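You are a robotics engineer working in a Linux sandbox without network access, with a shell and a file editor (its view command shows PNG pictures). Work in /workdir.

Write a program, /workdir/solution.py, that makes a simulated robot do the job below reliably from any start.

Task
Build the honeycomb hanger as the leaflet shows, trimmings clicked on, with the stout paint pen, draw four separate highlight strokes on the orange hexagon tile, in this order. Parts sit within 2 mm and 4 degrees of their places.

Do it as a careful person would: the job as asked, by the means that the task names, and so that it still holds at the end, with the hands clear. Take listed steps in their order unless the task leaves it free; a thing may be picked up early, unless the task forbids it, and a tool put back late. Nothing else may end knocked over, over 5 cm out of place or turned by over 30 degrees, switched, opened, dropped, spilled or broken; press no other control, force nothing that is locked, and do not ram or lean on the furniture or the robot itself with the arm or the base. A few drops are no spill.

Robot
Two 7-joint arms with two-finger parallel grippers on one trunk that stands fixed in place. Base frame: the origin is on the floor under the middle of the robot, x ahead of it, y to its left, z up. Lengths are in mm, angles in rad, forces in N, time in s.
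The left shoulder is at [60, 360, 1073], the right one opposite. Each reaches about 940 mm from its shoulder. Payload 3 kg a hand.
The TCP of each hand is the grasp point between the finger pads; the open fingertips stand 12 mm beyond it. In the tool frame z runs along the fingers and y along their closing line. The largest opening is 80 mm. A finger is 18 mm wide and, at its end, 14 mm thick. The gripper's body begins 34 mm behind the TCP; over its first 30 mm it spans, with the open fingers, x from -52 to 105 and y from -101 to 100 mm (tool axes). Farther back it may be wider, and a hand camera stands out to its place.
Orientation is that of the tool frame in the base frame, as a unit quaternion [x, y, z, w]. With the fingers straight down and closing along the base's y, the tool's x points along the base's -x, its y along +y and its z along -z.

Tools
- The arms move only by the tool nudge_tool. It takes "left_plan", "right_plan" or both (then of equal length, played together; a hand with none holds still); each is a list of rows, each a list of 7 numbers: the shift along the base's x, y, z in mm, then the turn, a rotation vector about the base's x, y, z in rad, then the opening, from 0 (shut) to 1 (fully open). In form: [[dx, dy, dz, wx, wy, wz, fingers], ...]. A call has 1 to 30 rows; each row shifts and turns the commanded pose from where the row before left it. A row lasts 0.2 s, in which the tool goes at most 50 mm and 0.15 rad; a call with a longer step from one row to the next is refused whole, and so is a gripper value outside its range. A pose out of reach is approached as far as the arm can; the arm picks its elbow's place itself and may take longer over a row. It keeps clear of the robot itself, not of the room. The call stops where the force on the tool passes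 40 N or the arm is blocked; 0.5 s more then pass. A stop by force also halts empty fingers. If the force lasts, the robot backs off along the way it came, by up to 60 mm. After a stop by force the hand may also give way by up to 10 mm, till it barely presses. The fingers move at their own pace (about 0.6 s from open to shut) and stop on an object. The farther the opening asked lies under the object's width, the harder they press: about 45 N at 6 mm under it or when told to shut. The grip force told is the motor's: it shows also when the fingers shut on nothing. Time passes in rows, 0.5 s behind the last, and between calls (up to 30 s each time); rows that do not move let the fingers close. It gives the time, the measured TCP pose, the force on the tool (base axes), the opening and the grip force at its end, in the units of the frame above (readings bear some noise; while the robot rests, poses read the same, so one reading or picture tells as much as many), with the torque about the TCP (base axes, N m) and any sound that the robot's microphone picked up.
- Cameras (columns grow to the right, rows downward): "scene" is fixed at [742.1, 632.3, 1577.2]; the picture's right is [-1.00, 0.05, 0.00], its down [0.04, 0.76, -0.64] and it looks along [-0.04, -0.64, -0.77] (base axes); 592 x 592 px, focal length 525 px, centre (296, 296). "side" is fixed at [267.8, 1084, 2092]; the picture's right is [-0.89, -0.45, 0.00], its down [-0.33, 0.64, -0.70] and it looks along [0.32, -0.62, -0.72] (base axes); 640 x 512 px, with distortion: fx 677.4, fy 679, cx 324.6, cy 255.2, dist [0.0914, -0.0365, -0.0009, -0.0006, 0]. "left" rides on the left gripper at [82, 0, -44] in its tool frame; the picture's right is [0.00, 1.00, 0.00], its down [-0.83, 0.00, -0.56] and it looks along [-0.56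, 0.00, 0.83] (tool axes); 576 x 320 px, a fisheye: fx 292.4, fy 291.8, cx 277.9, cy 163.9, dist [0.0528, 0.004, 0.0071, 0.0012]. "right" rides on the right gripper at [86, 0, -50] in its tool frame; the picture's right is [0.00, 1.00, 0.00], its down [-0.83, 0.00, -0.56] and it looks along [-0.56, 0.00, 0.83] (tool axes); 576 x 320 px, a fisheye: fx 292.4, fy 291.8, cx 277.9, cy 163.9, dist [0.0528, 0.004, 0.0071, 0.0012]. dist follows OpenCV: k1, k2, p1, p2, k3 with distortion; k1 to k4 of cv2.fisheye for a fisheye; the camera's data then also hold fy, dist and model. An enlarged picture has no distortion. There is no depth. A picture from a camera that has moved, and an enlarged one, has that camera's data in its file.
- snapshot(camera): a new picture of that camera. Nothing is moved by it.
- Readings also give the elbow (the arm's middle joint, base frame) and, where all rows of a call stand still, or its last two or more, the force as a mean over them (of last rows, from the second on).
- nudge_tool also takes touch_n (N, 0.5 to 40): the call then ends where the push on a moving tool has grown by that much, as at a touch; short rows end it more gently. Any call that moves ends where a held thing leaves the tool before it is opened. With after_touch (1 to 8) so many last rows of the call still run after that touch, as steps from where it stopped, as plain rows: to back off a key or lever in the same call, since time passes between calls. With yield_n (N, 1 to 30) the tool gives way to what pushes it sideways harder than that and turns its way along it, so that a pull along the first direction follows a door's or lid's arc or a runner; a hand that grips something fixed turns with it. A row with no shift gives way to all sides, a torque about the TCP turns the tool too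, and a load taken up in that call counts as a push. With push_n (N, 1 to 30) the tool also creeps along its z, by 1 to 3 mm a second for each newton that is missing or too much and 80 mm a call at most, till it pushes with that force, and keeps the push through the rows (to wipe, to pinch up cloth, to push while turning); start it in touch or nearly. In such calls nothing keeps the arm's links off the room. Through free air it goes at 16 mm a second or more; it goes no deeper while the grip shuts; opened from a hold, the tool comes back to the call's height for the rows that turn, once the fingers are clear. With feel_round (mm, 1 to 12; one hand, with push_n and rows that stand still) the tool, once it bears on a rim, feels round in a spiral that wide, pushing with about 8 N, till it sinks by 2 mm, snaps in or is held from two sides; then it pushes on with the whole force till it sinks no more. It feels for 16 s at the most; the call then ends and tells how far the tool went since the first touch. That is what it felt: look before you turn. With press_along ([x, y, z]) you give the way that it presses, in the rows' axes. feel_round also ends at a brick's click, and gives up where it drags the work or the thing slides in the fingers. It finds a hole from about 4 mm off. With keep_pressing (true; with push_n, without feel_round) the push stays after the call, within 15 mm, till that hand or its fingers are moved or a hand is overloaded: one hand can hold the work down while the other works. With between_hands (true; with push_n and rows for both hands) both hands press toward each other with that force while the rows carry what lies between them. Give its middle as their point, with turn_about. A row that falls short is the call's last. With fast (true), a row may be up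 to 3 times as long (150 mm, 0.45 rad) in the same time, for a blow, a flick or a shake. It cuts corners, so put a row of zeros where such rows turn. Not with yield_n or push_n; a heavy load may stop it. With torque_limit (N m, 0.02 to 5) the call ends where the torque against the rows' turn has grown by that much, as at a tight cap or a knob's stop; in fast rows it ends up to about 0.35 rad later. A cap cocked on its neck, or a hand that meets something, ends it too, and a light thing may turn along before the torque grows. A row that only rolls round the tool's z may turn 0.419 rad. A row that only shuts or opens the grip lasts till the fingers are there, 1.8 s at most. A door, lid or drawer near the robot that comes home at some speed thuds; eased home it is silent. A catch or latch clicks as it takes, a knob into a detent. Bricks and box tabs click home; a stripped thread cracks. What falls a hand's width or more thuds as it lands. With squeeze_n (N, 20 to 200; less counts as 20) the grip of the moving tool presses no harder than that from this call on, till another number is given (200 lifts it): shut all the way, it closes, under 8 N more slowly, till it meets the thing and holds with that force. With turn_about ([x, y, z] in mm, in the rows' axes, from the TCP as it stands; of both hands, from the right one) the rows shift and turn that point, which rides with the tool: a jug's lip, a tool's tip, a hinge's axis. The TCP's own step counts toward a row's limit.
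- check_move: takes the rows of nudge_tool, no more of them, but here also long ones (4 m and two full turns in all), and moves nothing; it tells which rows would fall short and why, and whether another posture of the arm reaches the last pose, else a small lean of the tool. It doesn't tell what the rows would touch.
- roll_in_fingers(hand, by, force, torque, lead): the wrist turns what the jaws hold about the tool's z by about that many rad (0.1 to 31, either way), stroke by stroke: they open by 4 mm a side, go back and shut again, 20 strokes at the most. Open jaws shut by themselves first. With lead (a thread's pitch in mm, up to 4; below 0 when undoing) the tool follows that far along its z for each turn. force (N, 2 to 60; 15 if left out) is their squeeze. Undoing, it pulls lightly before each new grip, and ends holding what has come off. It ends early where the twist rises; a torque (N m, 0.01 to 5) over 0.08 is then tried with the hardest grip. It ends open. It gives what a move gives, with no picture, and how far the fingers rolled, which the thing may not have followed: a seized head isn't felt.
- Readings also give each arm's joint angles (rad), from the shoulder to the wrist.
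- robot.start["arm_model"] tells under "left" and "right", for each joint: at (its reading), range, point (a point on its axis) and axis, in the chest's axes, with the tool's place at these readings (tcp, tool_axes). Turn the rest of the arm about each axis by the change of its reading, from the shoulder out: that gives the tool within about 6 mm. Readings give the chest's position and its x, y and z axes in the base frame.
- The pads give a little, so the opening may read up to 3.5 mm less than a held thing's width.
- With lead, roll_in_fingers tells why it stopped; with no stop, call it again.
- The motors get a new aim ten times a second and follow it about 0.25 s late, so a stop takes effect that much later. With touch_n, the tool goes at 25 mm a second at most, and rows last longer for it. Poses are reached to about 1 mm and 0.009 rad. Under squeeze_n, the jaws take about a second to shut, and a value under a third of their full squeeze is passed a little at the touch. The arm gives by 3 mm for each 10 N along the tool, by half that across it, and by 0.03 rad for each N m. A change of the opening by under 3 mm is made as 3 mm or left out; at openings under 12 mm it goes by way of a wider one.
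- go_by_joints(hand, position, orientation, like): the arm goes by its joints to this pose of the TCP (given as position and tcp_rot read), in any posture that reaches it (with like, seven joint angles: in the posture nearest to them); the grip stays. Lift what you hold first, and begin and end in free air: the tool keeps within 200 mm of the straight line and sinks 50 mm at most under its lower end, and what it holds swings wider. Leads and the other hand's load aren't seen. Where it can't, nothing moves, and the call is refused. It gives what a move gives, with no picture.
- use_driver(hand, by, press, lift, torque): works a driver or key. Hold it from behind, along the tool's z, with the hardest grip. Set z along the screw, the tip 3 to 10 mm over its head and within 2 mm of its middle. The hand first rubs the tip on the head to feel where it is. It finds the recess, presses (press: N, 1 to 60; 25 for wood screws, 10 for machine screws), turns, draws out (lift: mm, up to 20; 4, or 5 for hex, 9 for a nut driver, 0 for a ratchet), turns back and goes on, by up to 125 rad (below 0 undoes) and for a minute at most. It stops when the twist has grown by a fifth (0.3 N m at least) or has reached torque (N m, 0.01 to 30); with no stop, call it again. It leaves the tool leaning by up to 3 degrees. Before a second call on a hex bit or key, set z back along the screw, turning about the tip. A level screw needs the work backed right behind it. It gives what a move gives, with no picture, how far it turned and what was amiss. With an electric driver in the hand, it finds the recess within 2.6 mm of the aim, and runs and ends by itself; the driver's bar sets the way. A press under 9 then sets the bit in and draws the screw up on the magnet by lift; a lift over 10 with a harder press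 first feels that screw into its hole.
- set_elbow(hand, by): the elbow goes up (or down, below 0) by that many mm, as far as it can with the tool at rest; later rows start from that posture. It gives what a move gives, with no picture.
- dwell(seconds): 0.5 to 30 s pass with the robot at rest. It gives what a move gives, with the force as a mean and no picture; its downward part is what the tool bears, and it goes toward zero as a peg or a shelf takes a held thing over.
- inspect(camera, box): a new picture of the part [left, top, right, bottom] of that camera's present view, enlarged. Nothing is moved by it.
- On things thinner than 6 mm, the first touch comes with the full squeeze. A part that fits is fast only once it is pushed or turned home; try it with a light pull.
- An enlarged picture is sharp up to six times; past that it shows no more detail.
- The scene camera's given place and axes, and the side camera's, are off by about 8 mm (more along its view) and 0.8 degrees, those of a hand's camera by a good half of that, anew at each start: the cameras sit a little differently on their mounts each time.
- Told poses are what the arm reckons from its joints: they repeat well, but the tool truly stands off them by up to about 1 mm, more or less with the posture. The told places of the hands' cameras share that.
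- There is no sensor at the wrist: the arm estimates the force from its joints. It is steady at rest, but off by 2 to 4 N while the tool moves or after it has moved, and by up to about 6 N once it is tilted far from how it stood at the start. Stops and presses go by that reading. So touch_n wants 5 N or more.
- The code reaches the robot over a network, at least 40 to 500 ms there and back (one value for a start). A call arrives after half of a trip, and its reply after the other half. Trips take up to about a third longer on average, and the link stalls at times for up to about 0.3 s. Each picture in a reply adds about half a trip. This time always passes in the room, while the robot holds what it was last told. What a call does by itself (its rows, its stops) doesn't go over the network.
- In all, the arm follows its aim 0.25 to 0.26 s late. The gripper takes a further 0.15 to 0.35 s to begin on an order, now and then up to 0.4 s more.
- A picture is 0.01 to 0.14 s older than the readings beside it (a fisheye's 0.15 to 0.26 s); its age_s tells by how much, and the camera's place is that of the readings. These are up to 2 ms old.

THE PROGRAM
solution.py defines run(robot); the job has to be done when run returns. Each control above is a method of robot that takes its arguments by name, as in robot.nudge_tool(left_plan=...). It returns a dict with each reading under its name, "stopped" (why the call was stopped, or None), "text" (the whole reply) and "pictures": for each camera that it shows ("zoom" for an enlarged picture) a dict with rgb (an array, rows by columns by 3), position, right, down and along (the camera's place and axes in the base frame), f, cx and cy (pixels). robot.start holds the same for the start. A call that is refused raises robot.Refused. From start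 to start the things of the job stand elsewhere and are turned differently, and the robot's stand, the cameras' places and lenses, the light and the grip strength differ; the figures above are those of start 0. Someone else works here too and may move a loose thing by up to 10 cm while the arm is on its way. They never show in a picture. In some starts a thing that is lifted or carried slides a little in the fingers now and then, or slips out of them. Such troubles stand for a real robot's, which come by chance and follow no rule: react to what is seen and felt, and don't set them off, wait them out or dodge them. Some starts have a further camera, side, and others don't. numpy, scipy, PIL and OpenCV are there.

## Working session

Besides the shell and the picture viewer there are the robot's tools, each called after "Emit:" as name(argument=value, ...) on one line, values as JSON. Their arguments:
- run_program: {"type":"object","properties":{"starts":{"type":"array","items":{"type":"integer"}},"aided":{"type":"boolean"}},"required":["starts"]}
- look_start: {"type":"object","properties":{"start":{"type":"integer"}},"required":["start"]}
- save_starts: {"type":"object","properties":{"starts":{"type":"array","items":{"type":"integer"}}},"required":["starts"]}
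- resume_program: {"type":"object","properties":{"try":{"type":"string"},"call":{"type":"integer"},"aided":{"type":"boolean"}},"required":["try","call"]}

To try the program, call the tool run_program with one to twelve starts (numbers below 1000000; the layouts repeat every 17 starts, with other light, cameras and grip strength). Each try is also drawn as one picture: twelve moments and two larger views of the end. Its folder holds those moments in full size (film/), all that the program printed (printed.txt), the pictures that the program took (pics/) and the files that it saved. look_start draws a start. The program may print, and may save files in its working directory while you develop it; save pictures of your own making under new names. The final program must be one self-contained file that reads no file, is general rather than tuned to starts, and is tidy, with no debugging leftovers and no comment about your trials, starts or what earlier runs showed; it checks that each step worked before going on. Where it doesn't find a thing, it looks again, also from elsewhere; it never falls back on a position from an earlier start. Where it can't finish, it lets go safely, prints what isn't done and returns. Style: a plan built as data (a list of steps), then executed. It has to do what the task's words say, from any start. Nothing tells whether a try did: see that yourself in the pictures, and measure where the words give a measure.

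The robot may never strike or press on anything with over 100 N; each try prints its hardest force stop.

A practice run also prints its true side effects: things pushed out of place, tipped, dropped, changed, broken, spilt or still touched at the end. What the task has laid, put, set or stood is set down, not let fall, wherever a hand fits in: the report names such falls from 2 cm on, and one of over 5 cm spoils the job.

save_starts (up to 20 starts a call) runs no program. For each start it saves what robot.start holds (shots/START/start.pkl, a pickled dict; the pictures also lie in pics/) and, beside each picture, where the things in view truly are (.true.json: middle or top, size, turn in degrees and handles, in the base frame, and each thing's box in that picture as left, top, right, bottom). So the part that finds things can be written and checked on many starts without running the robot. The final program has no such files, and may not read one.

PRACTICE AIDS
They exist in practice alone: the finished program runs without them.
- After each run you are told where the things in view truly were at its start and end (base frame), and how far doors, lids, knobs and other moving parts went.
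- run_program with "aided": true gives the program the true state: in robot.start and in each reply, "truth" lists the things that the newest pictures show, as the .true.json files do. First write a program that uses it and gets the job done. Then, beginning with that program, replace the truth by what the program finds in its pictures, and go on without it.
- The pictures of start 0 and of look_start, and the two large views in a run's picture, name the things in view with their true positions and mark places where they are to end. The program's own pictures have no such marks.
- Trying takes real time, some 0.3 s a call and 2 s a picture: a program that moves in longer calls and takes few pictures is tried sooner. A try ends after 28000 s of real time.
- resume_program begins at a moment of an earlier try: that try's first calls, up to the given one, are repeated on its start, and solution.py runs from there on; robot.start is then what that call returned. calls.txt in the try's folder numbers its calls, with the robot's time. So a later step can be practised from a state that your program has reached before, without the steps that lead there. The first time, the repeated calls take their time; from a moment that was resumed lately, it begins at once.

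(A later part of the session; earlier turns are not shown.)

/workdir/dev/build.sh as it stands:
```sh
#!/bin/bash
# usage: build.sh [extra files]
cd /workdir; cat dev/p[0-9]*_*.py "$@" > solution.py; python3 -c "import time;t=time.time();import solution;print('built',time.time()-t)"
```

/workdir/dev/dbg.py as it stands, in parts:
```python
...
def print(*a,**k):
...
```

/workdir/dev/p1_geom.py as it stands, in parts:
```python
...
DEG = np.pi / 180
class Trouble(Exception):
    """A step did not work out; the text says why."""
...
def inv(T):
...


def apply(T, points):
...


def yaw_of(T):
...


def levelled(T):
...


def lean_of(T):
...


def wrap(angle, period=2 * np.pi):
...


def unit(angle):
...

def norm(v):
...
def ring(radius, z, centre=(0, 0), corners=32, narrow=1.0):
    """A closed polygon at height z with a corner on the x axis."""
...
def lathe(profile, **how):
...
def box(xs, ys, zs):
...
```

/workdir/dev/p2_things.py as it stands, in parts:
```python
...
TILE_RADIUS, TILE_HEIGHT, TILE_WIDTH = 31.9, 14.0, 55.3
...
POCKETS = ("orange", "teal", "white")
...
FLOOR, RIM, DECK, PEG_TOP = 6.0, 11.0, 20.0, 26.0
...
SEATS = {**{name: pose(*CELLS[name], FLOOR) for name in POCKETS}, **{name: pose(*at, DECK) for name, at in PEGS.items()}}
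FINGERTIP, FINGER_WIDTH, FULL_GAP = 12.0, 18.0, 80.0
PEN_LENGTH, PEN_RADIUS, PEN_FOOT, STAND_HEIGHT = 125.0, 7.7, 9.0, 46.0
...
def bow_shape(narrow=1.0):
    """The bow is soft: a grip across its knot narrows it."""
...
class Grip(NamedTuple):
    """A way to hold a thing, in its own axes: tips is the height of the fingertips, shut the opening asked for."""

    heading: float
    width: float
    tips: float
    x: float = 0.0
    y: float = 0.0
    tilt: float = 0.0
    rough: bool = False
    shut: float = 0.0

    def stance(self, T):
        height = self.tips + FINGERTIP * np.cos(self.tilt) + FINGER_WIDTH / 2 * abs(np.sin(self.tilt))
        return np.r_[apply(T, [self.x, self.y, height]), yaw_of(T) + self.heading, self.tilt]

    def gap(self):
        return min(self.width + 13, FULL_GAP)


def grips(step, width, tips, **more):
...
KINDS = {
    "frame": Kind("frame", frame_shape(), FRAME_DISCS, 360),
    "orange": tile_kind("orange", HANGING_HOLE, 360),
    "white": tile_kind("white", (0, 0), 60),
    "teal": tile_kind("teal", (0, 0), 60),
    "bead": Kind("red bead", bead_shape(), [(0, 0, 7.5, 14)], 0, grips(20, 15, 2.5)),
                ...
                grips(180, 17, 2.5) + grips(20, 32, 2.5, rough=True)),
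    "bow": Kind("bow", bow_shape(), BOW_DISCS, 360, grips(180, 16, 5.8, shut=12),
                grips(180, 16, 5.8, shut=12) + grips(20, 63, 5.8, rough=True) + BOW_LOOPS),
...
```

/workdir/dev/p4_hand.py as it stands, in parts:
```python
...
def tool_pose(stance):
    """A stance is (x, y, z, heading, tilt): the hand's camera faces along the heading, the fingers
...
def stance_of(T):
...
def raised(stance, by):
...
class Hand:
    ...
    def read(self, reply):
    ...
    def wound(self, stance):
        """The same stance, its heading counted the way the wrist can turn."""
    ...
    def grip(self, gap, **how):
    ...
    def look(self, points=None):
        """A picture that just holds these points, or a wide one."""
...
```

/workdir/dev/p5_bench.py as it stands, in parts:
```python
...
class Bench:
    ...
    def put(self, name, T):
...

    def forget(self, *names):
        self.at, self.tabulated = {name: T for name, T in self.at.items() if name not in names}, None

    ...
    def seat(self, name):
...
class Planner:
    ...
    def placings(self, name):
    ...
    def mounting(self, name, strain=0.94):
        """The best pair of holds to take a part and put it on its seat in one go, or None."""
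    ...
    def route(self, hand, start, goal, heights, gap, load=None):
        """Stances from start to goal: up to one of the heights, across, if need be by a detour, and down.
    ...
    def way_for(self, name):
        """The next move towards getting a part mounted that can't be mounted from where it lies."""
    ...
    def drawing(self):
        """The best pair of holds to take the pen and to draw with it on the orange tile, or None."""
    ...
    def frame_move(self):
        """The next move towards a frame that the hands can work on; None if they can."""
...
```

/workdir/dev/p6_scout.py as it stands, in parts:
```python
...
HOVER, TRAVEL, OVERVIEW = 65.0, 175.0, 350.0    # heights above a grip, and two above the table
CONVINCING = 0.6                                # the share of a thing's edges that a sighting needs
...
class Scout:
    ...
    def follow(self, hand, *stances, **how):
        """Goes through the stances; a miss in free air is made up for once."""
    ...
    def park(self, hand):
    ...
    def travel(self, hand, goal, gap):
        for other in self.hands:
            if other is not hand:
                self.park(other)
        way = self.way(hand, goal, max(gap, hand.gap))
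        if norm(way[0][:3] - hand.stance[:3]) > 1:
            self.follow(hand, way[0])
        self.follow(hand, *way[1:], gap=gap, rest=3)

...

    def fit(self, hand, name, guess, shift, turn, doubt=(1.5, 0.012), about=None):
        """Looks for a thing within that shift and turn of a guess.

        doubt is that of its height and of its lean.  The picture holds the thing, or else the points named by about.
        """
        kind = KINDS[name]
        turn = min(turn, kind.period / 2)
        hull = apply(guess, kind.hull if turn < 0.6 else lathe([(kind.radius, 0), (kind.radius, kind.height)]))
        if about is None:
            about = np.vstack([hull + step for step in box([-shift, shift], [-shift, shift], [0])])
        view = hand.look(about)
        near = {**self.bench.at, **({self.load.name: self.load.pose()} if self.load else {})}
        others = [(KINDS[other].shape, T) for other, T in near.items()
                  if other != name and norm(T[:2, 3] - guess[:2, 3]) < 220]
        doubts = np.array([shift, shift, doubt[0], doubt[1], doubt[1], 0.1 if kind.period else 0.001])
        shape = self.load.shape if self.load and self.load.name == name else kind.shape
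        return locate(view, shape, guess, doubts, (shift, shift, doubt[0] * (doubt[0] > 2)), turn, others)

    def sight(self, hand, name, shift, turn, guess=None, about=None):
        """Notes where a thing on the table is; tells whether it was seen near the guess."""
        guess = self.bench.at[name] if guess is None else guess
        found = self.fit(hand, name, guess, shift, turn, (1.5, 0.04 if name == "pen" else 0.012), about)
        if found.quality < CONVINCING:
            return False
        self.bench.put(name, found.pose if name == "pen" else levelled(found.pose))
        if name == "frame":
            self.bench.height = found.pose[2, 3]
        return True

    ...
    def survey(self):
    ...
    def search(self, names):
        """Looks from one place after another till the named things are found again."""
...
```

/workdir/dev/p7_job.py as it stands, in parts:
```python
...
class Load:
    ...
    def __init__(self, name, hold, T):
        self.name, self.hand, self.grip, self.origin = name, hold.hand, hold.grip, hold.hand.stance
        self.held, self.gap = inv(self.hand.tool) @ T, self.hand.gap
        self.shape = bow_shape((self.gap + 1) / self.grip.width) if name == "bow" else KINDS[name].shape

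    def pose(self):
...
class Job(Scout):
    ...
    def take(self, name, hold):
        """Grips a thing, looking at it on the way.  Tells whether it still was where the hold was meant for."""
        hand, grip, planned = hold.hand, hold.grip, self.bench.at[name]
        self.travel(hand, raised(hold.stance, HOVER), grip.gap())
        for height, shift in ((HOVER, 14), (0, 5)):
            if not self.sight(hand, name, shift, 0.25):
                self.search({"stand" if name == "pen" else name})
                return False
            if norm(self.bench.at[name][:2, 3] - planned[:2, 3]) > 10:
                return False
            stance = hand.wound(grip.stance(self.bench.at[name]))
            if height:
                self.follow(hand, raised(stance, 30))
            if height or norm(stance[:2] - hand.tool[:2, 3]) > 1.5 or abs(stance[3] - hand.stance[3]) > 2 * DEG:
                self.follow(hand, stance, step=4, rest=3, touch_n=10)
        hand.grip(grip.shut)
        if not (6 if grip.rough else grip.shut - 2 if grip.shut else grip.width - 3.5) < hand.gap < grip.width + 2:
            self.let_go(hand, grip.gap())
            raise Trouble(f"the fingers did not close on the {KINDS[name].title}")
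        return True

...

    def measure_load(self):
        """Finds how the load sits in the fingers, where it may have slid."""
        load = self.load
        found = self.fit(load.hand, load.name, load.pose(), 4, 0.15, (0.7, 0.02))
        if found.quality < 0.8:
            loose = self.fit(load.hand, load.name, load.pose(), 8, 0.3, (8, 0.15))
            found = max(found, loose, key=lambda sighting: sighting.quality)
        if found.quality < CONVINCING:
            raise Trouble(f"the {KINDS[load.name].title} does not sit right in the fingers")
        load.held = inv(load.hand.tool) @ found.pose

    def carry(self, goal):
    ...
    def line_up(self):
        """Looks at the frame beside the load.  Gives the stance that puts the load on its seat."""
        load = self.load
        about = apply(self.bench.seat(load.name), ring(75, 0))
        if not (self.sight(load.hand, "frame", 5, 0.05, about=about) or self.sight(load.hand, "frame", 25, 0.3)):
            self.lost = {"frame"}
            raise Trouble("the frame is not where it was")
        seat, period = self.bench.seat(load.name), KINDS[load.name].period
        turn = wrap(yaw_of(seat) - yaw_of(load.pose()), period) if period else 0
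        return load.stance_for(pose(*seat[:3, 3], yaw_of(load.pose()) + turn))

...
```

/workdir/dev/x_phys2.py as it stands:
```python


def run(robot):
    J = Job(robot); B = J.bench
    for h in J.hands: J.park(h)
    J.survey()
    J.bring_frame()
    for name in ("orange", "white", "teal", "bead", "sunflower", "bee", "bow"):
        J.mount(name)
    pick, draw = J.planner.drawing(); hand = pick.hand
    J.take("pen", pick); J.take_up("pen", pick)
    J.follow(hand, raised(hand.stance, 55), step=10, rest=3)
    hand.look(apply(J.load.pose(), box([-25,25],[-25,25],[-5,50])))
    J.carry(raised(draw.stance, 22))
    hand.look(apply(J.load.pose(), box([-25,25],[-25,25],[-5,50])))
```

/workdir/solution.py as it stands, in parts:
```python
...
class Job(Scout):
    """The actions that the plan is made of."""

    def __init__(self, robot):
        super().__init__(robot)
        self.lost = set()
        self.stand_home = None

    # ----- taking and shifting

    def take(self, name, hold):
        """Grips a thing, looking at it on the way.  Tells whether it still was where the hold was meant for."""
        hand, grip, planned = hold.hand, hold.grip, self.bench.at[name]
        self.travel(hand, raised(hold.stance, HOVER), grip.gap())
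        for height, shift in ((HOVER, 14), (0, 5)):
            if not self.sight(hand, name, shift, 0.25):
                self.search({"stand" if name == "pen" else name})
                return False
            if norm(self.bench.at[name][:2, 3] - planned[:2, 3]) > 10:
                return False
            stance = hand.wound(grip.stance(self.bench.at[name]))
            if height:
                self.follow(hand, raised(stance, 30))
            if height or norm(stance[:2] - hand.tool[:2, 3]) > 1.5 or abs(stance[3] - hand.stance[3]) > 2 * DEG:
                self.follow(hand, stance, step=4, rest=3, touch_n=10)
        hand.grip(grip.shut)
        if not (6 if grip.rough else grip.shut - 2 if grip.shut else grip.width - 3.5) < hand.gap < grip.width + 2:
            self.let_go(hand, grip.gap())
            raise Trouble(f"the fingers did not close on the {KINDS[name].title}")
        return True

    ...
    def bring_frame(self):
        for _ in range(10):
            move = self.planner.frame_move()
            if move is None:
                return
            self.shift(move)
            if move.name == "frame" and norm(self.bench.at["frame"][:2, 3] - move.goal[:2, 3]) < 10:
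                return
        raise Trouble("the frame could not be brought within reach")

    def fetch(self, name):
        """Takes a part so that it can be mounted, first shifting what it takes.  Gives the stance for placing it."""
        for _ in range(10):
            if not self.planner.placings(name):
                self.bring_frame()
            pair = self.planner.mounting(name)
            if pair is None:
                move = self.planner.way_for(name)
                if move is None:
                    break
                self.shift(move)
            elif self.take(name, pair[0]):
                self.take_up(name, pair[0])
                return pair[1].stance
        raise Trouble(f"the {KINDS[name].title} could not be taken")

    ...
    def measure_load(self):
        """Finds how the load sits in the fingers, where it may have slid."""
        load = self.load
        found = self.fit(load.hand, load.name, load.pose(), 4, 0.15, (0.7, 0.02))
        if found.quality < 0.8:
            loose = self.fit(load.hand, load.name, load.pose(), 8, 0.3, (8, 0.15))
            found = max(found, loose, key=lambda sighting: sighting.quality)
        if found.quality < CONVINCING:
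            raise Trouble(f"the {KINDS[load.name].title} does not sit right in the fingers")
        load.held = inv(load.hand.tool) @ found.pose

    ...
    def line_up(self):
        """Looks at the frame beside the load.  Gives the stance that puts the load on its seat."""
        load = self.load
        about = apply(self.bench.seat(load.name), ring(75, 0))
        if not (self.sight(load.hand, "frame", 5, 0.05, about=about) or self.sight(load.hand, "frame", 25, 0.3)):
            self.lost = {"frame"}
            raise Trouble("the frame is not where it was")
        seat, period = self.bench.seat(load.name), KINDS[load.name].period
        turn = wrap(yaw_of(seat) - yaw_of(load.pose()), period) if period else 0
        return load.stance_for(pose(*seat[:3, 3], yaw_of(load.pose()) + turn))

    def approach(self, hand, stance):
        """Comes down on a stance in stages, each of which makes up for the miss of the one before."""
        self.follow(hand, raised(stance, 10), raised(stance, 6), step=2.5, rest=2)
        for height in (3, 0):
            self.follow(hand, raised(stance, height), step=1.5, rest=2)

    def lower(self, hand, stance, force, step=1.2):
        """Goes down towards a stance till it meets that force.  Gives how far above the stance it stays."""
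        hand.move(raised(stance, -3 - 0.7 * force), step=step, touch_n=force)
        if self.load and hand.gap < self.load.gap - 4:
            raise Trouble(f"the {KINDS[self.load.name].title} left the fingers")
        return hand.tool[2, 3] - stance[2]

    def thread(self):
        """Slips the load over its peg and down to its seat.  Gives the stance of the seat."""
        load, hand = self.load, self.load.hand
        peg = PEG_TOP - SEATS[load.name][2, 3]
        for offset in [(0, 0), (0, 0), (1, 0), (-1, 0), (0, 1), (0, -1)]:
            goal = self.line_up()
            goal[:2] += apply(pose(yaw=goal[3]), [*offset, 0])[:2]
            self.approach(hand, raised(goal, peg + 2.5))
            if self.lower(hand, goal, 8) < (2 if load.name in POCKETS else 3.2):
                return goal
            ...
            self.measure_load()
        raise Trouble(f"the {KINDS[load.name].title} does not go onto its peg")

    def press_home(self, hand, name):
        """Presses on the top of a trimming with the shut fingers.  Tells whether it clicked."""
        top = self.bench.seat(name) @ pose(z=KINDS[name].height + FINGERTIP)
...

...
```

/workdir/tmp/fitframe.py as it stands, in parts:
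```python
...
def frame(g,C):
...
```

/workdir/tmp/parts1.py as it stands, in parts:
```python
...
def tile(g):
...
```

```bash
cd /workdir; ls runs; for r in runs/02*; do echo $r; grep -h "sight<take" $r/printed.txt | awk '{print $4,$5,$6}' > /tmp/x1; grep -h "sight<take" $r/printed.txt | sed 's/.*err(fwd,left,up)//' | paste /tmp/x1 - | paste - - ; done | cut -c1-150
```

```text
002_start1
003_start0
004_start0
005_start1
006_start1
007_start1
008_start17
008_start18
008_start19
008_start20
008_start21
008_start22
009_start23
009_start24
009_start25
009_start26
009_start27
009_start28
009_start29
009_start30
009_start31
009_start32
009_start33
010_start26
010_start27
010_start30
011_start36
012_start41
013_start41
014_start42
015_start42
016_start42
017_start42
018_start42
019_start42
020_start42
021_start42
022_start42
023_start42
runs/020_start42
r bee q0.98	 [-2.48 -0.2   0.12] 0.4 0.2s	r bee q0.96	 [-2.49 -0.15  0.48] 0.4 0.2s
r frame q0.94	 [-1.79  1.21 -0.82] -0.2 0.3s	r frame q0.87	 [-1.47  1.12 -0.76] -0.1 0.2s
l orange q0.99	 [ 1.64  0.31 -0.3 ] -0.1 0.2s	l orange q0.91	 [ 2.04  0.39 -0.04] -0.1 0.1s
l white q0.96	 [ 0.58  0.33 -0.23] -0.1 0.2s	l white q0.93	 [1.01 0.64 0.16] 0.3 0.1s
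runs/021_start42
r bee q0.98	 [-2.59 -0.4  -0.01] 0.4 0.2s	r bee q0.96	 [-2.48 -0.08  0.5 ] 0.4 0.2s
r frame q0.95	 [-1.76  1.57 -1.08] -0.1 0.3s	r frame q0.90	 [-1.76  1.16 -0.53] -0.1 0.2s
l orange q0.99	 [ 1.82  0.46 -0.18] -0.1 0.2s	l orange q0.91	 [ 2.05  0.43 -0.04] -0.1 0.1s
l white q0.96	 [ 0.71  0.94 -0.  ] -0.2 0.2s	l white q0.91	 [ 0.98  0.61 -0.06] 0.2 0.2s
r teal q0.99	 [-1.53 -0.5  -0.31] -0.0 0.2s	r teal q0.91	 [-0.57 -0.26 -0.43] 0.1 0.1s
r bead q0.96	 [-2.54  0.79 -1.23] 0.0 0.1s	r bead q0.99	 [-2.66  0.91 -0.26] 0.0 0.1s
r sunflower q0.97	 [-1.37 -0.43 -0.8 ] 0.4 0.2s	r sunflower q0.97	 [-1.49 -0.36 -0.55] 0.2 0.1s
r bee q0.97	 [-1.86 -0.08  0.28] 0.2 0.2s	r bee q0.96	 [-2.15  0.24  0.12] 0.3 0.2s
r bow q0.86	 [-0.84  3.34 -1.55] 0.3 0.2s	r bow q0.85	 [-1.09  2.98 -1.06] 0.4 0.1s
runs/022_start42
r bow q0.85	 [-1.09  2.98 -1.06] 0.4 0.1s	
runs/023_start42
r bee q0.98	 [-1.7  -0.67  0.12] 0.4 0.2s	r bee q0.96	 [-1.61 -0.38  0.39] 0.5 0.2s
r frame q0.95	 [-0.59  0.17 -0.55] -0.2 0.3s	r frame q0.90	 [-0.56 -0.22 -0.51] -0.2 0.2s
l orange q0.99	 [ 0.17 -0.64 -0.54] -0.1 0.2s	l orange q0.91	 [ 0.46 -0.45  0.08] -0.0 0.1s
l white q0.96	 [-1.45 -0.4  -1.18] -0.2 0.2s	l white q0.94	 [-0.35  0.04 -0.24] 0.2 0.2s
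r teal q0.99	 [-0.95 -0.54 -0.45] 0.1 0.2s	r teal q0.93	 [-0.43 -0.29 -0.62] 0.0 0.1s
r bead q0.96	 [-1.64  0.22 -0.01] 0.0 0.1s	r bead q1.00	 [-1.47  0.06  0.03] 0.0 0.1s
r sunflower q0.97	 [-1.22 -0.4  -0.65] 0.3 0.2s	r sunflower q0.98	 [-1.16 -0.32 -0.53] 0.3 0.1s
r bee q0.96	 [-1.65 -0.4  -0.03] -0.0 0.2s	r bee q0.96	 [-1.47 -0.25  0.17] 0.1 0.2s
r bow q0.85	 [ 0.    2.3  -2.73] 0.3 0.3s	r bow q0.85	 [ 0.07  1.16 -0.8 ] 0.3 0.2s
```

```bash
cd /workdir; python3 - <<'E'
import re
def sub(f,a,b,n=1):
    s=open(f).read(); assert s.count(a)>=1,(f,a); open(f,'w').write(s.replace(a,b) if n==0 else s.replace(a,b,n))
sub('dev/p2_things.py','grips(180, 16, 5.8, shut=12)','grips(180, 16, 5.8)',0)
sub('dev/p2_things.py','    shut: float = 0.0\n','')
sub('dev/p2_things.py','tips is the height of the fingertips, shut the opening asked for."""','tips is the height of the fingertips; a rough grip may tip it."""')
sub('dev/p6_scout.py','''    def fit(self, hand, name, guess, shift, turn, doubt=(1.5, 0.012), about=None):
        """Looks for a thing within that shift and turn of a guess.

        doubt is that of its height and of its lean.  The picture holds the thing, or else the points named by about.
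        """
        kind = KINDS[name]
        turn = min(turn, kind.period / 2)
        hull = apply(guess, kind.hull if turn < 0.6 else lathe([(kind.radius, 0), (kind.radius, kind.height)]))
        if about is None:
            about = np.vstack([hull + step for step in box([-shift, shift], [-shift, shift], [0])])
        view = hand.look(about)
''','''    def picture(self, hand, name, guess, shift, turn=0.0):
        """A picture that holds a thing within that shift and turn of a guess."""
        kind = KINDS[name]
        hull = apply(guess, kind.hull if turn < 0.6 else lathe([(kind.radius, 0), (kind.radius, kind.height)]))
        return hand.look(np.vstack([hull + step for step in box([-shift, shift], [-shift, shift], [0])]))

    def fit(self, hand, name, guess, shift, turn, doubt=(1.5, 0.012), view=None):
        """Looks for a thing within that shift and turn of a guess; doubt is that of its height and of its lean."""
        kind = KINDS[name]
        turn = min(turn, kind.period / 2)
        view = view or self.picture(hand, name, guess, shift, turn)
''')
sub('dev/p6_scout.py','guess=None, about=None):','guess=None, view=None):')
sub('dev/p6_scout.py','else 0.012), about)','else 0.012), view)')
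sub('dev/p7_job.py','''        self.held, self.gap = inv(self.hand.tool) @ T, self.hand.gap
        self.shape = bow_shape((self.gap + 1) / self.grip.width) if name == "bow" else KINDS[name].shape
''','''        self.held, self.gap, self.shape = inv(self.hand.tool) @ T, self.grip.gap(), KINDS[name].shape
''')
sub('dev/p7_job.py','''        load = self.load
        found = self.fit(load.hand, load.name, load.pose(), 4, 0.15, (0.7, 0.02))
        if found.quality < 0.8:
            loose = self.fit(load.hand, load.name, load.pose(), 8, 0.3, (8, 0.15))
''','''        load = self.load
        view = self.picture(load.hand, load.name, load.pose(), 6)
        if load.name == "bow" and abs(load.hand.gap - load.gap) > 0.4:
            self.gauge_bow(view)
        load.gap = load.hand.gap
        found = self.fit(load.hand, load.name, load.pose(), 4, 0.15, (0.7, 0.02), view)
        if found.quality < 0.78:
            loose = self.fit(load.hand, load.name, load.pose(), 8, 0.3, (8, 0.15), view)
''')
sub('dev/p7_job.py','''    def measure_load(self):''','''    def gauge_bow(self, view):
        """Narrows the bow's shape as the grip has narrowed the bow: till it is seen at the height that it has."""
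        load, eye = self.load, view.camera[2, 3]
        narrow = min(1, (load.hand.gap + 0.8) / load.grip.width)
        for _ in range(3):
            load.shape = bow_shape(narrow)
            found = self.fit(load.hand, "bow", load.pose(), 4, 0.1, (0.7, 0.002), view)
            narrow *= (eye - load.pose()[2, 3]) / (eye - found.pose[2, 3])

    def measure_load(self):''')
sub('dev/p7_job.py','''        about = apply(self.bench.seat(load.name), ring(75, 0))
        if not (self.sight(load.hand, "frame", 5, 0.05, about=about) or''','''        view = load.hand.look(apply(self.bench.seat(load.name), ring(75, 0)))
        if not (self.sight(load.hand, "frame", 5, 0.05, view=view) or''')
sub('dev/p7_job.py','''            stance = hand.wound(grip.stance(self.bench.at[name]))
''','''            stance = hand.wound(grip.stance(self.bench.at[name]))
            stance[2] += max(0, self.bench.height - 0.5 - self.bench.at[name][2, 3])
''')
sub('dev/p7_job.py','''        hand.grip(grip.shut)
        if not (6 if grip.rough else grip.shut - 2 if grip.shut else grip.width - 3.5) < hand.gap''','''        hand.grip(0)
        if not (6 if grip.rough or name == "bow" else grip.width - 3.5) < hand.gap''')
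E
echo "023_start42 168" > dev/resume.txt; dev/build.sh dev/x_phys2.py dev/dbg.py; sed -n 166,170p runs/023_start42/calls.txt
```

```text
built 0.5074653625488281
166 267.9 s nudge_tool
167 268.0 s inspect
168 268.3 s inspect
169 269.6 s nudge_tool
170 273.8 s nudge_tool
```

Emit:
resume_program(try="023_start42", call=168, aided=true)

```text
start 42: the program crashed; ended at 365 s after 39 calls; force stops 0; side effects: none; picture: runs/024_start42/film.png
truly, at the start (base frame, mm): honeycomb frame middle [837.0, -68.0, 753.0], turned -85.0 degrees; teal hexagon tile middle [665.0, -336.0, 747.0], turned -167.0 degrees; orange hexagon tile middle [752.0, 301.0, 747.0], turned -167.0 degrees; white hexagon tile middle [757.0, 184.0, 747.0], turned 153.0 degrees; red bead middle [585.0, 132.0, 747.0], turned 169.0 degrees; small sunflower middle [612.0, -90.0, 747.0], turned 113.0 degrees; gingham bow middle [774.0, -496.0, 748.0], turned -57.0 degrees; resin bee middle [658.0, 19.0, 747.0], turned -129.0 degrees; stout paint pen middle [772.0, -358.0, 811.0], turned -102.0 degrees; pen stand middle [771.0, -359.0, 763.0], turned -102.0 degrees
truly, at the end (base frame, mm): honeycomb frame middle [701.0, -15.0, 753.0], turned -85.0 degrees; teal hexagon tile middle [676.0, 42.0, 753.0], turned -145.0 degrees; orange hexagon tile middle [648.0, -20.0, 753.0], turned -85.0 degrees; white hexagon tile middle [688.0, -75.0, 753.0], turned 155.0 degrees; red bead middle [670.0, -18.0, 767.0], turned 164.0 degrees; small sunflower middle [687.0, -76.0, 768.0], turned 132.0 degrees; gingham bow middle [714.0, -14.0, 768.0], turned -86.0 degrees; resin bee middle [676.0, 42.0, 768.0], turned -85.0 degrees; stout paint pen middle [639.0, -21.0,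 847.0], turned -145.0 degrees; pen stand middle [771.0, -359.0, 763.0], turned -102.0 degrees
.4 -14.4 788. ] [94.6  0.1] gap 0.0 26 F [-0.2  3.8  3.3] TOUCH heard: snap
#192 t345 press_home<mount<run r 5r  -> [722.1 -14.4 807.5] [94.6  0.1] gap 0.0 27 F [2.1 2.1 2.5]  
#193 t347 press_home<mount<run r 3r  -> [722.3 -14.7 853. ] [94.6 -0.1] gap 40.0 0 F [ 0.9  2.5 -0.8]  
#194 L70 seated<mount<run r bow q0.92 n508 [725.6 -13.  759.8] yaw-85.5 lean0.2 d2.4 err(fwd,left,up) [ 0.18  0.03 -0.16] 0.5 0.2s
bow fast True seated False
#195 t348 travel<take<run r 2r  -> [722.2 -15.1 915.2] [94.6  0.2] gap 40.0 0 F [0.5 2.1 0.6]  
#196 t351 travel<take<run r 12r  -> [ 770.1 -358.3  918.6] [48.2  0.1] gap 28.0 0 F [-0.4  2.5  0.3]  
#197 L71 sight<take<run r pen q0.87 n270 [ 771.2 -358.9  748.8] yaw-11.5 lean0.2 d1.4 err(fwd,left,up) [-1.21 -0.05 -0.18] 0.0 0.1s
#198 t352 take<run<run r 1r  -> [ 771.3 -359.   882.1] [48.8  0.2] gap 28.0 0 F [0.3 1.8 1.5]  
#199 t355 take<run<run r 9r {'touch_n': 10} -> [ 770.9 -358.2  851.7] [48.8  0.2] gap 28.0 0 F [1.9 1.4 2.8]  
#200 L72 sight<take<run r pen q0.76 n272 [ 771.3 -358.9  748.7] yaw-11.5 lean0.1 d0.2 err(fwd,left,up) [-1.19 -0.06 -0.33] 0.0 0.1s
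#201 t357 grip<take<run r 5r  -> [ 770.9 -358.2  851.8] [48.8  0.2] gap 15.6 35 F [1.5 1.2 2.4]  
#202 L73 measure_load<take_up<run r pen q0.74 n206 [ 770.7 -358.5  748.6] yaw-11.5 lean0.0 d0.7 err(fwd,left,up) [-0.52 -0.1  -0.39] 0.0 0.1s
#202 L73 measure_load<take_up<run r pen q0.75 n206 [ 770.7 -358.5  748.6] yaw-11.5 lean0.0 d0.7 err(fwd,left,up) [-0.52 -0.1  -0.39] 0.0 0.1s
#203 t359 run<run<<module> r 7r  -> [ 771.5 -358.8  906.5] [48.8  0.2] gap 15.6 34 F [-0.3  2.   1.1]  
#205 t365 carry<run<run r 24r  -> [638.8 -22.1 887.5] [ 5.3 -0.1] gap 15.6 34 F [1.4 1.4 1.3]  
#206 L75 measure_load<carry<run r pen q0.69 n238 [637.6 -20.5 784.4] yaw-55.0 lean1.0 d0.8 err(fwd,left,up) [-1.3   0.6   0.36] 0.0 0.1s
#206 L75 measure_load<carry<run r pen q0.67 n239 [637.4 -20.5 784.4] yaw-55.0 lean1.0 d0.9 err(fwd,left,up) [-1.53  0.6   0.37] 0.0 0.1s
Traceback (most recent call last):
  File "solution.py", line 1446, in run
    finally: _pk.dump(_LOG, open('log.pkl', 'wb')); _pk.dump(_TAPE, open('tape.pkl', 'wb'))
             ~~~~~~~~^^^^^^^^^^^^^^^^^^^^^^^^^^^^^
_pickle.PicklingError: Can't pickle <class '<run_path>.View'>: import of module '<run_path>' failed
```

```bash
cd /workdir; grep -E "^#1(7[0-9]|8[0-9]|9[0-1]) |approach" runs/024_start42/printed.txt | cut -c1-170; ls runs/024_start42/ runs/024_start42/pics | tail -12; sed -i 's/args=a, /args=a[:3], /' dev/dbg.py
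```

```text
#170 t303 travel<take<fetch r 18r  -> [ 782.4 -491.9  821.2] [123.3   0.2] gap 30.4 0 F [2.4 0.1 0.9]  
#171 L64 sight<take<fetch r bow q0.87 n504 [ 782.3 -490.1  738.7] yaw-56.6 lean0.1 d1.1 err(fwd,left,up) [ 0.5   1.54 -1.33] 0.4 0.2s
#172 t304 take<fetch<mount r 1r  -> [ 782.5 -489.2  786.8] [123.3  -0.3] gap 30.4 0 F [1.9 2.7 1. ]  
#173 t306 take<fetch<mount r 9r {'touch_n': 10} -> [ 782.3 -490.   757.1] [123.3  -0.4] gap 30.4 0 F [1.7 2.4 3.5]  
#174 L65 sight<take<fetch r bow q0.85 n426 [ 782.9 -490.4  739.3] yaw-56.6 lean0.2 d0.9 err(fwd,left,up) [-0.13  1.23 -0.75] 0.4 0.2s
#175 t309 grip<take<fetch r 5r  -> [ 782.3 -489.9  757.1] [123.3  -0.4] gap 9.2 34 F [1.6 2.5 3.4]  
#176 L66 gauge_bow<measure_load<take_up r bow q0.83 n270 [ 783.3 -491.6  740.1] yaw-56.3 lean0.0 d1.5 err(fwd,left,up) [-1.07  0.15  0.11] 0.7 0.1s
#176 L66 gauge_bow<measure_load<take_up r bow q0.86 n271 [ 782.6 -490.5  739.4] yaw-56.3 lean0.1 d0.3 err(fwd,left,up) [ 0.24  0.1  -0.61] 0.7 0.1s
#176 L66 gauge_bow<measure_load<take_up r bow q0.87 n272 [ 782.6 -490.4  739.3] yaw-56.2 lean0.1 d0.3 err(fwd,left,up) [ 0.29  0.1  -0.65] 0.8 0.1s
#176 L66 measure_load<take_up<fetch r bow q0.85 n272 [ 782.9 -491.3  739.9] yaw-56.2 lean0.9 d1.1 err(fwd,left,up) [-0.6   0.31 -0.14] 0.8 0.1s
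#177 t316 carry<mount<run r 30r  -> [708.2 -90.2 799.4] [98.6 -0.2] gap 9.2 35 F [0.7 0.8 1.2]  
#178 t318 carry<mount<run r 6r  -> [724.5 -15.1 799.9] [95.1 -0.2] gap 14.4 35 F [ 0.8 -0.8  0.3]  
#179 L67 gauge_bow<measure_load<carry r bow q0.79 n327 [724.4 -17.5 783.4] yaw-84.8 lean0.9 d1.1 err(fwd,left,up) [-2.47  0.5   0.36] 0.2 0.1s
#179 L67 gauge_bow<measure_load<carry r bow q0.82 n327 [724.4 -17.  783. ] yaw-84.8 lean0.9 d0.5 err(fwd,left,up) [-2.    0.45 -0.05] 0.2 0.1s
#179 L67 gauge_bow<measure_load<carry r bow q0.83 n329 [724.4 -16.8 782.8] yaw-84.8 lean0.9 d0.3 err(fwd,left,up) [-1.81  0.44 -0.2 ] 0.2 0.1s
#179 L67 measure_load<carry<mount r bow q0.84 n330 [724.5 -17.  782.8] yaw-84.8 lean0.5 d0.5 err(fwd,left,up) [-2.02  0.39 -0.23] 0.2 0.1s
#180 L68 sight<line_up<thread r frame q0.83 n232 [680.1 -19.3 739.8] yaw-85.3 lean0.3 d0.6 err(fwd,left,up) [-0.64 -0.22 -0.22] -0.3 0.1s
#181 t320 approach<_approach<thread r 5r  -> [723.6 -14.  791.1] [94.6 -0.2] gap 15.2 35 F [1.1 2.1 2.9]  
#182 t321 approach<_approach<thread r 3r  -> [724.4 -13.7 788.6] [94.6 -0.2] gap 15.2 35 F [2.4 1.8 2.5]  
#183 t323 approach<_approach<thread r 4r  -> [723.7 -13.1 785.2] [94.6  0.2] gap 15.2 35 F [1.1 1.6 2.1]  
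   approach miss [-0.11  0.68 -0.22] [-0.05  0.32] held [ 1.84  0.24 17.14]
#184 t326 lower<thread<mount r 15r {'touch_n': 8} -> [724.1 -13.4 778.5] [94.5 -0.2] gap 15.2 35 F [0.3 1.7 1.9] TOUCH 
#185 t330 lower<mount<run r 26r {'touch_n': 15} -> [724.2 -13.4 778.5] [94.5 -0.2] gap 15.2 34 F [0.7 3.4 2.2] TOUCH 
#186 t332 grip<let_go<mount r 5r  -> [724.  -13.5 778.2] [94.5 -0.2] gap 28.8 0 F [0.5 3.4 0. ]  
#187 t334 let_go<mount<run r 6r  -> [723.2 -13.5 843.4] [94.5 -0.2] gap 28.8 0 F [0.6 2.4 0.1]  
#188 L69 sight<mount<run r frame q0.67 n363 [680.1 -18.6 740.4] yaw-84.9 lean0.1 d1.0 err(fwd,left,up) [-0.9  -0.24  0.39] 0.1 0.2s
#189 t336 press_home<mount<run r 2r  -> [724.1 -14.4 807.9] [94.5 -0.2] gap 0.0 27 F [1.  2.8 2.2]  
#190 t337 press_home<mount<run r 3r  -> [724.5 -15.3 794.2] [94.5  0.3] gap 0.0 27 F [0.5 2.4 2.2]  
#191 t344 lower<press_home<mount r 30r {'touch_n': 32} -> [725.4 -14.4 788. ] [94.6  0.1] gap 0.0 26 F [-0.2  3.8  3.3] TOUCH heard: snap
230_zoom.json
230_zoom.png
234_zoom.json
234_zoom.png
236_zoom.json
236_zoom.png
238_zoom.json
238_zoom.png
240_zoom.json
240_zoom.png
241_zoom.json
241_zoom.png
```

```bash
cd /workdir; python3 -c "
import cv2,numpy as np
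ims=[cv2.resize(cv2.imread('runs/024_start42/pics/%d_zoom.png'%k),(500,500)) for k in (236,238,240,241)]
cv2.imwrite('tmp/a.png',np.vstack([np.hstack(ims[:2]),np.hstack(ims[2:])]))"; tail -5 runs/024_start42/calls.txt
```

```text
203 359.2 s nudge_tool
204 359.4 s inspect
205 364.9 s nudge_tool
206 365.0 s inspect
207 365.4 s inspect
```

View /workdir/tmp/a.png

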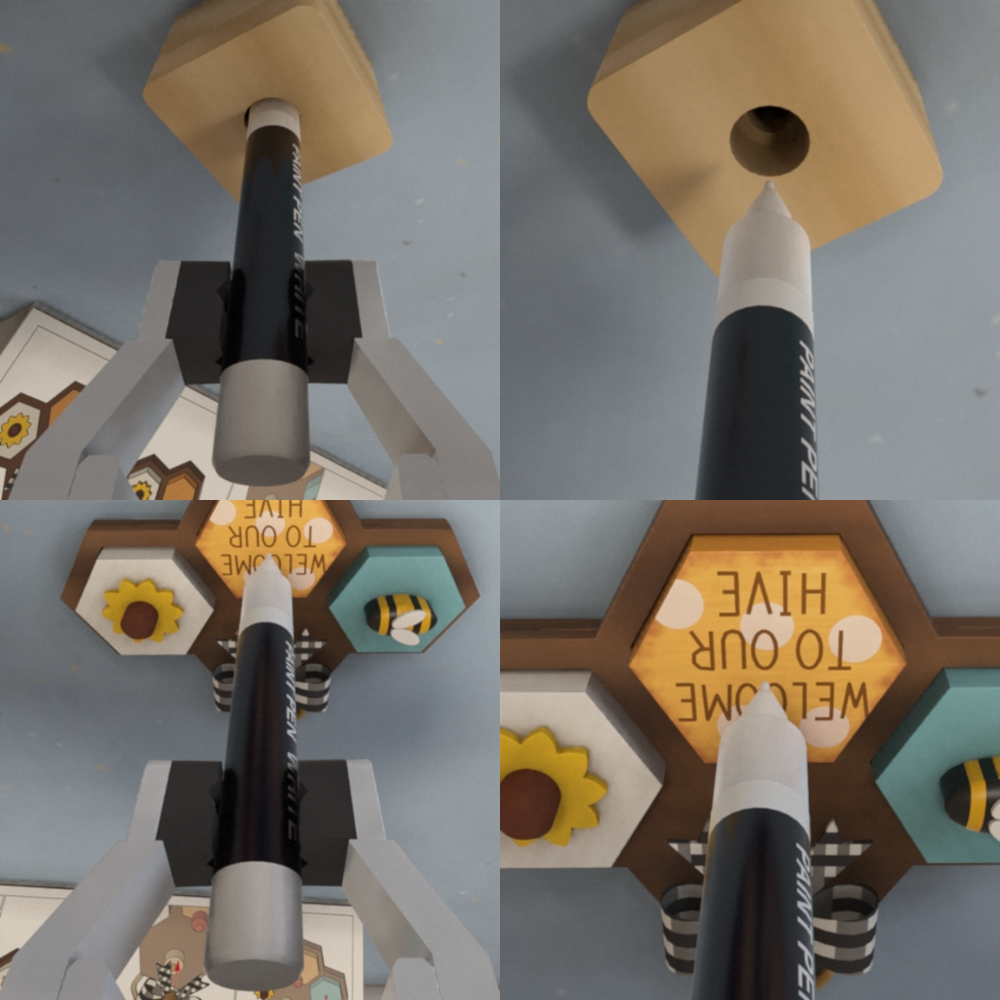

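```bash
cd /workdir
cat > dev/p7_job.py <<'E'


# --------------------------------------------------------------------------- the work

LIFTS = (42.0, 62.0, 92.0, 150.0)   # heights above the table at which a load may be carried, the lowest first
# The strokes run along the orange tile's x; they lie at these y.
STROKES, STROKE_LENGTH = (4.0, -4.0, -12.0, -20.0), 25.0
NIB_DEPTHS = (2.0, 3.0, 4.0)        # how far past its touch the pen is aimed; the arm's give turns that into a push


class Load:
    """A thing in a hand: its pose in the tool's axes, and the stance in which it was taken."""

    def __init__(self, name, hold, T):
        self.name, self.hand, self.grip, self.origin = name, hold.hand, hold.grip, hold.hand.stance
        self.held, self.gap = inv(self.hand.tool) @ T, self.hand.gap

    def pose(self):
        return self.hand.tool @ self.held

    def shape(self):
        return bow_shape(min(1, (self.hand.gap + 1) / 16)) if self.name == "bow" else KINDS[self.name].shape

    def gone(self):
        return self.hand.gap < 0.5 * self.gap

    def stance_for(self, T):
        """The stance that brings the thing to this place, upright as far as the hand can make it."""
        stance = self.hand.wound(stance_of(T @ inv(self.held)))
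        stance[:3] += T[:3, 3] - (tool_pose(stance) @ self.held)[:3, 3]
        return stance


class Job(Scout):
    """The actions that the plan is made of."""

    def __init__(self, robot):
        super().__init__(robot)
        self.lost = set()
        self.stand_home = None

    # ----- taking and shifting

    def take(self, name, hold):
        """Grips a thing, looking at it on the way.  Tells whether it still was where the hold was meant for."""
        hand, grip, planned = hold.hand, hold.grip, self.bench.at[name]
        self.travel(hand, raised(hold.stance, HOVER), grip.gap())
        for height, shift in ((HOVER, 14), (0, 5)):
            if not self.sight(hand, name, shift, 0.25):
                self.search({"stand" if name == "pen" else name})
                return False
            if norm(self.bench.at[name][:2, 3] - planned[:2, 3]) > 10:
                return False
            stance = hand.wound(grip.stance(self.bench.at[name]))
            stance[2] += max(0, self.bench.height - 0.5 - self.bench.at[name][2, 3])
            if height:
                self.follow(hand, raised(stance, 30))
            if height or norm(stance[:2] - hand.tool[:2, 3]) > 1.5 or abs(stance[3] - hand.stance[3]) > 2 * DEG:
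                self.follow(hand, stance, step=4, rest=3, touch_n=10)
        hand.grip(0)
        if not (6 if grip.rough or name == "bow" else grip.width - 3.5) < hand.gap < grip.width + 2:
            self.let_go(hand, grip.gap())
            raise Trouble(f"the fingers did not close on the {KINDS[name].title}")
        return True

    def let_go(self, hand, gap):
        hand.grip(gap)
        self.load = None
        self.follow(hand, raised(hand.stance, 10), raised(hand.stance, HOVER), step=15, rest=3)

    def shift(self, move):
        """Slides a thing over the table, or lifts it a little on the way, and sees where it ends."""
        name, hand, grip = move.name, move.hold.hand, move.hold.grip
        if not self.take(name, move.hold):
            return
        if name == "stand" and self.stand_home is None:
            self.stand_home = self.bench.at[name]
        load = Load(name, move.hold, self.bench.at[name])
        goal = grip.stance(move.goal)
        goal[2] = load.origin[2]
        if not hand.move(raised(hand.stance, move.lift + 0.5), raised(goal, move.lift + 0.5), step=15):
            goal = np.r_[hand.stance[:2], goal[2], hand.stance[3:]]
        if not load.gone():
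            hand.move(goal, step=4, rest=2)
        self.bench.put(name, pose(*load.pose()[:2, 3], self.bench.height, yaw_of(load.pose())))
        self.lost.add(name)
        self.let_go(hand, grip.gap())
        if not self.sight(hand, name, 25 if grip.rough else 12, np.pi if grip.rough or name == "stand" else 0.3):
            self.search({name})
        self.lost.discard(name)

    def bring_frame(self):
        for _ in range(10):
            move = self.planner.frame_move()
            if move is None:
                return
            self.shift(move)
            if move.name == "frame" and norm(self.bench.at["frame"][:2, 3] - move.goal[:2, 3]) < 10:
                return
        raise Trouble("the frame could not be brought within reach")

    def fetch(self, name):
        """Takes a part so that it can be mounted, first shifting what it takes.  Gives the stance for placing it."""
        for _ in range(10):
            if not self.planner.placings(name):
                self.bring_frame()
            pair = self.planner.mounting(name)
            if pair is None:
                move = self.planner.way_for(name)
                if move is None:
                    break
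                self.shift(move)
            elif self.take(name, pair[0]):
                self.take_up(name, pair[0])
                return pair[1].stance
        raise Trouble(f"the {KINDS[name].title} could not be taken")

    def take_up(self, name, hold):
        self.load = Load(name, hold, self.bench.at[name])
        self.bench.forget(name)
        self.measure_load()

    def check_load(self):
        if self.load.gone():
            raise Trouble(f"the {KINDS[self.load.name].title} slipped out of the fingers")

    def measure_load(self):
        """Finds how the load sits in the fingers, where it may have slid."""
        self.check_load()
        load = self.load
        view = self.picture(load.hand, load.name, load.pose(), 6)
        found = self.fit(load.hand, load.name, load.pose(), 4, 0.15, (0.7, 0.02), view)
        if found.quality < 0.78:
            loose = self.fit(load.hand, load.name, load.pose(), 8, 0.3, (8, 0.15), view)
            found = max(found, loose, key=lambda sighting: sighting.quality)
        if found.quality < CONVINCING:
            raise Trouble(f"the {KINDS[load.name].title} does not sit right in the fingers")
        load.held = inv(load.hand.tool) @ found.pose

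    def carry(self, goal):
        load, hand = self.load, self.load.hand
        ground = hand.stance[2] - load.pose()[2, 3] + self.bench.height
        way = self.planner.route(hand, hand.stance, goal, ground + np.array(LIFTS), load.gap, (load.name, load.held))
        self.follow(hand, *way, step=20, rest=3)

    def approach(self, hand, stance):
        """Comes down on a stance in stages, each of which makes up for the miss of the one before."""
        for height, step in ((6, 2.5), (3, 1.5), (0, 1.5)):
            self.follow(hand, raised(stance, height), step=step, rest=2)

    def lower(self, hand, stance, force, step=1.2):
        """Goes down towards a stance till it meets that force.  Gives how far above the stance it stays."""
        hand.move(raised(stance, -3 - 0.7 * force), step=step, touch_n=force)
        if self.load:
            self.check_load()
        return hand.tool[2, 3] - stance[2]

    # ----- mounting

    def sight_frame(self, hand, name):
        """Looks at the frame round a part's seat."""
        view = hand.look(apply(self.bench.seat(name), ring(75, 0)))
        if not (self.sight(hand, "frame", 5, 0.05, view=view) or self.sight(hand, "frame", 25, 0.3)):
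            self.lost.add("frame")
            raise Trouble("the frame is not where it was")

    def line_up(self):
        """Looks at the load and the frame.  Gives the stance that puts the load on its seat."""
        load = self.load
        self.measure_load()
        self.sight_frame(load.hand, load.name)
        seat, period = self.bench.seat(load.name), KINDS[load.name].period
        turn = wrap(yaw_of(seat) - yaw_of(load.pose()), period) if period else 0
        return load.stance_for(pose(*seat[:3, 3], yaw_of(load.pose()) + turn))

    def thread(self):
        """Slips the load over its peg and down to its seat.  Gives the stance of the seat."""
        load, hand = self.load, self.load.hand
        peg = PEG_TOP - SEATS[load.name][2, 3]
        for offset in [(0, 0), (0, 0), (1, 0), (-1, 0), (0, 1), (0, -1)]:
            goal = self.line_up()
            goal[:2] += apply(pose(yaw=goal[3]), [*offset, 0])[:2]
            self.approach(hand, raised(goal, peg + 2.5))
            if self.lower(hand, goal, 8) < (2 if load.name in POCKETS else 3.2):
                return goal
            self.follow(hand, raised(hand.stance, goal[2] + peg + 11 - hand.stance[2]), step=5, rest=3)
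        raise Trouble(f"the {KINDS[load.name].title} does not go onto its peg")

    def press_home(self, hand, name):
        """Presses on the top of a trimming with the shut fingers.  Tells whether it clicked."""
        top = self.bench.seat(name) @ pose(z=KINDS[name].height + FINGERTIP)
        stance = np.r_[top[:3, 3], hand.stance[3], 0]
        self.follow(hand, raised(stance, 20), gap=0, rest=5)
        self.follow(hand, raised(stance, 5), step=5)
        self.lower(hand, stance, 32, step=0.8)
        clicked = bool(hand.heard)
        self.follow(hand, raised(stance, 20), step=5)
        self.follow(hand, raised(stance, HOVER), gap=40, rest=4)
        return clicked

    def seated(self, hand, name):
        """Looks whether a part sits on its seat."""
        self.sight_frame(hand, name)
        seat = self.bench.seat(name)
        found = self.fit(hand, name, seat, 4, 0.15, (2, 0.03))
        miss, period = inv(seat) @ found.pose, KINDS[name].period
        return (found.quality > CONVINCING and norm(miss[:2, 3]) < 2 and abs(miss[2, 3]) < 3 and lean_of(miss) < 4 * DEG
                and (not period or abs(wrap(yaw_of(miss), period)) < 3.5 * DEG))

    def mount(self, name):
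        placing = self.fetch(name)
        hand, gap = self.load.hand, self.load.grip.gap()
        self.carry(raised(placing, PEG_TOP + 11 - SEATS[name][2, 3]))
        goal = self.thread()
        fast = name in POCKETS or bool(hand.heard)
        if not fast:
            self.lower(hand, goal, 15, step=0.6)
            fast = bool(hand.heard)
        self.bench.fasten(name)
        self.let_go(hand, gap)
        if not fast:
            self.sight_frame(hand, name)
            fast = self.press_home(hand, name)
        print(name, "fast", fast, "seated", self.seated(hand, name))

    # ----- drawing

    def fetch_pen(self):
        """Takes the pen out of its stand and carries it to the orange tile."""
        for _ in range(6):
            pair = self.planner.drawing()
            if pair is None:
                self.bring_frame()
            elif self.take("pen", pair[0]):
                hand = pair[0].hand
                self.take_up("pen", pair[0])
                self.follow(hand, raised(hand.stance, STAND_HEIGHT + 8 - PEN_FOOT), step=10)
                self.carry(raised(pair[1].stance, 24))
                return
        raise Trouble("the pen could not be taken")

    def nib_stance(self, face, x, y):
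        """The stance that brings the nib to a point of the tile's face."""
        load = self.load
        return load.stance_for(pose(*apply(face, [x, y, 0]), yaw_of(load.pose())))

    def view_tile(self):
        """Holds the pen where it hides none of the strokes.  Gives the picture and the pose of the tile's face."""
        hand, face = self.load.hand, self.bench.at["orange"] @ pose(z=TILE_HEIGHT)
        beyond = 8 if unit(hand.stance[3]) @ face[:2, 1] > 0 else -24
        stance = raised(self.nib_stance(face, 0, beyond), 24)
        self.follow(hand, np.r_[hand.stance[:2], stance[2], hand.stance[3:]], stance, step=10, rest=3)
        self.measure_load()
        self.sight_frame(hand, "orange")
        view = self.picture(hand, "orange", self.bench.at["orange"], 4)
        found = self.fit(hand, "orange", self.bench.at["orange"], 4, 0.1, view=view)
        if found.quality < CONVINCING:
            raise Trouble("the orange tile is not seen on its seat")
        return view, levelled(found.pose) @ pose(z=TILE_HEIGHT)

    def draw(self, y):
        if self.load is None:
            self.fetch_pen()
        hand = self.load.hand
        view, face = self.view_tile()
        for depth in NIB_DEPTHS[:1]:
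            start, end = (self.nib_stance(face, side * STROKE_LENGTH / 2, y) for side in (-1, 1))
            self.follow(hand, np.r_[start[:2], hand.stance[2:]], raised(start, 12), step=10)
            self.approach(hand, raised(start, 3))
            above = self.lower(hand, start, 5, step=0.6)
            print("touch at", above)
            self.follow(hand, raised(start, above - depth), step=1, rest=2)
            hand.move(raised(end, above - depth), step=2, rest=2)
            self.follow(hand, raised(hand.stance, 8), step=4)

    def return_pen(self):
        load, hand = self.load, self.load.hand
        self.view_tile()
        clear = STAND_HEIGHT + 2 - PEN_FOOT
        self.carry(raised(load.origin, clear + 8))
        for _ in range(3):
            self.measure_load()
            if not self.sight(hand, "stand", 14, 0.25):
                self.lost.add("stand")
                raise Trouble("the pen stand is not where it was")
            goal = load.stance_for(pose(*apply(self.bench.at["stand"], [0, 0, PEN_FOOT]), yaw_of(load.pose())))
            self.approach(hand, raised(goal, clear))
            if self.lower(hand, goal, 8, step=2) < 4:
                self.bench.put("pen", load.pose())
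                self.let_go(hand, load.grip.gap())
                self.sight(hand, "pen", 5, 0)
                return
            self.follow(hand, raised(goal, clear + 8), step=5, rest=3)
        raise Trouble("the pen does not go into its stand")
E
python3 - <<'E'
def sub(f,a,b,n=1):
    s=open(f).read(); assert s.count(a)>=1,(f,a); open(f,'w').write(s.replace(a,b) if n==0 else s.replace(a,b,n))
sub('dev/p6_scout.py','self.load.shape if','self.load.shape() if')
sub('dev/p6_scout.py','''        self.follow(hand, *way[1:], gap=gap, rest=3)''','''        self.follow(hand, *way[1:], gap=gap, rest=3)''')
sub('dev/p5_bench.py','''    def forget(self, *names):''','''    def fasten(self, name):
        self.mounted = self.mounted | {name}
        self.put(name, self.seat(name))

    def forget(self, *names):''')
E
cat > dev/x_phys2.py <<'E'


def run(robot):
    J = Job(robot); B = J.bench
    for h in J.hands: J.park(h)
    J.survey()
    J.bring_frame()
    for name in ("orange", "white", "teal", "bead", "sunflower", "bee", "bow"):
        J.mount(name)
    for y in STROKES: J.draw(y)
    J.return_pen()
    for h in J.hands: J.park(h)
E
dev/build.sh dev/x_phys2.py dev/dbg.py
```

```text
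built 0.674762487411499
```

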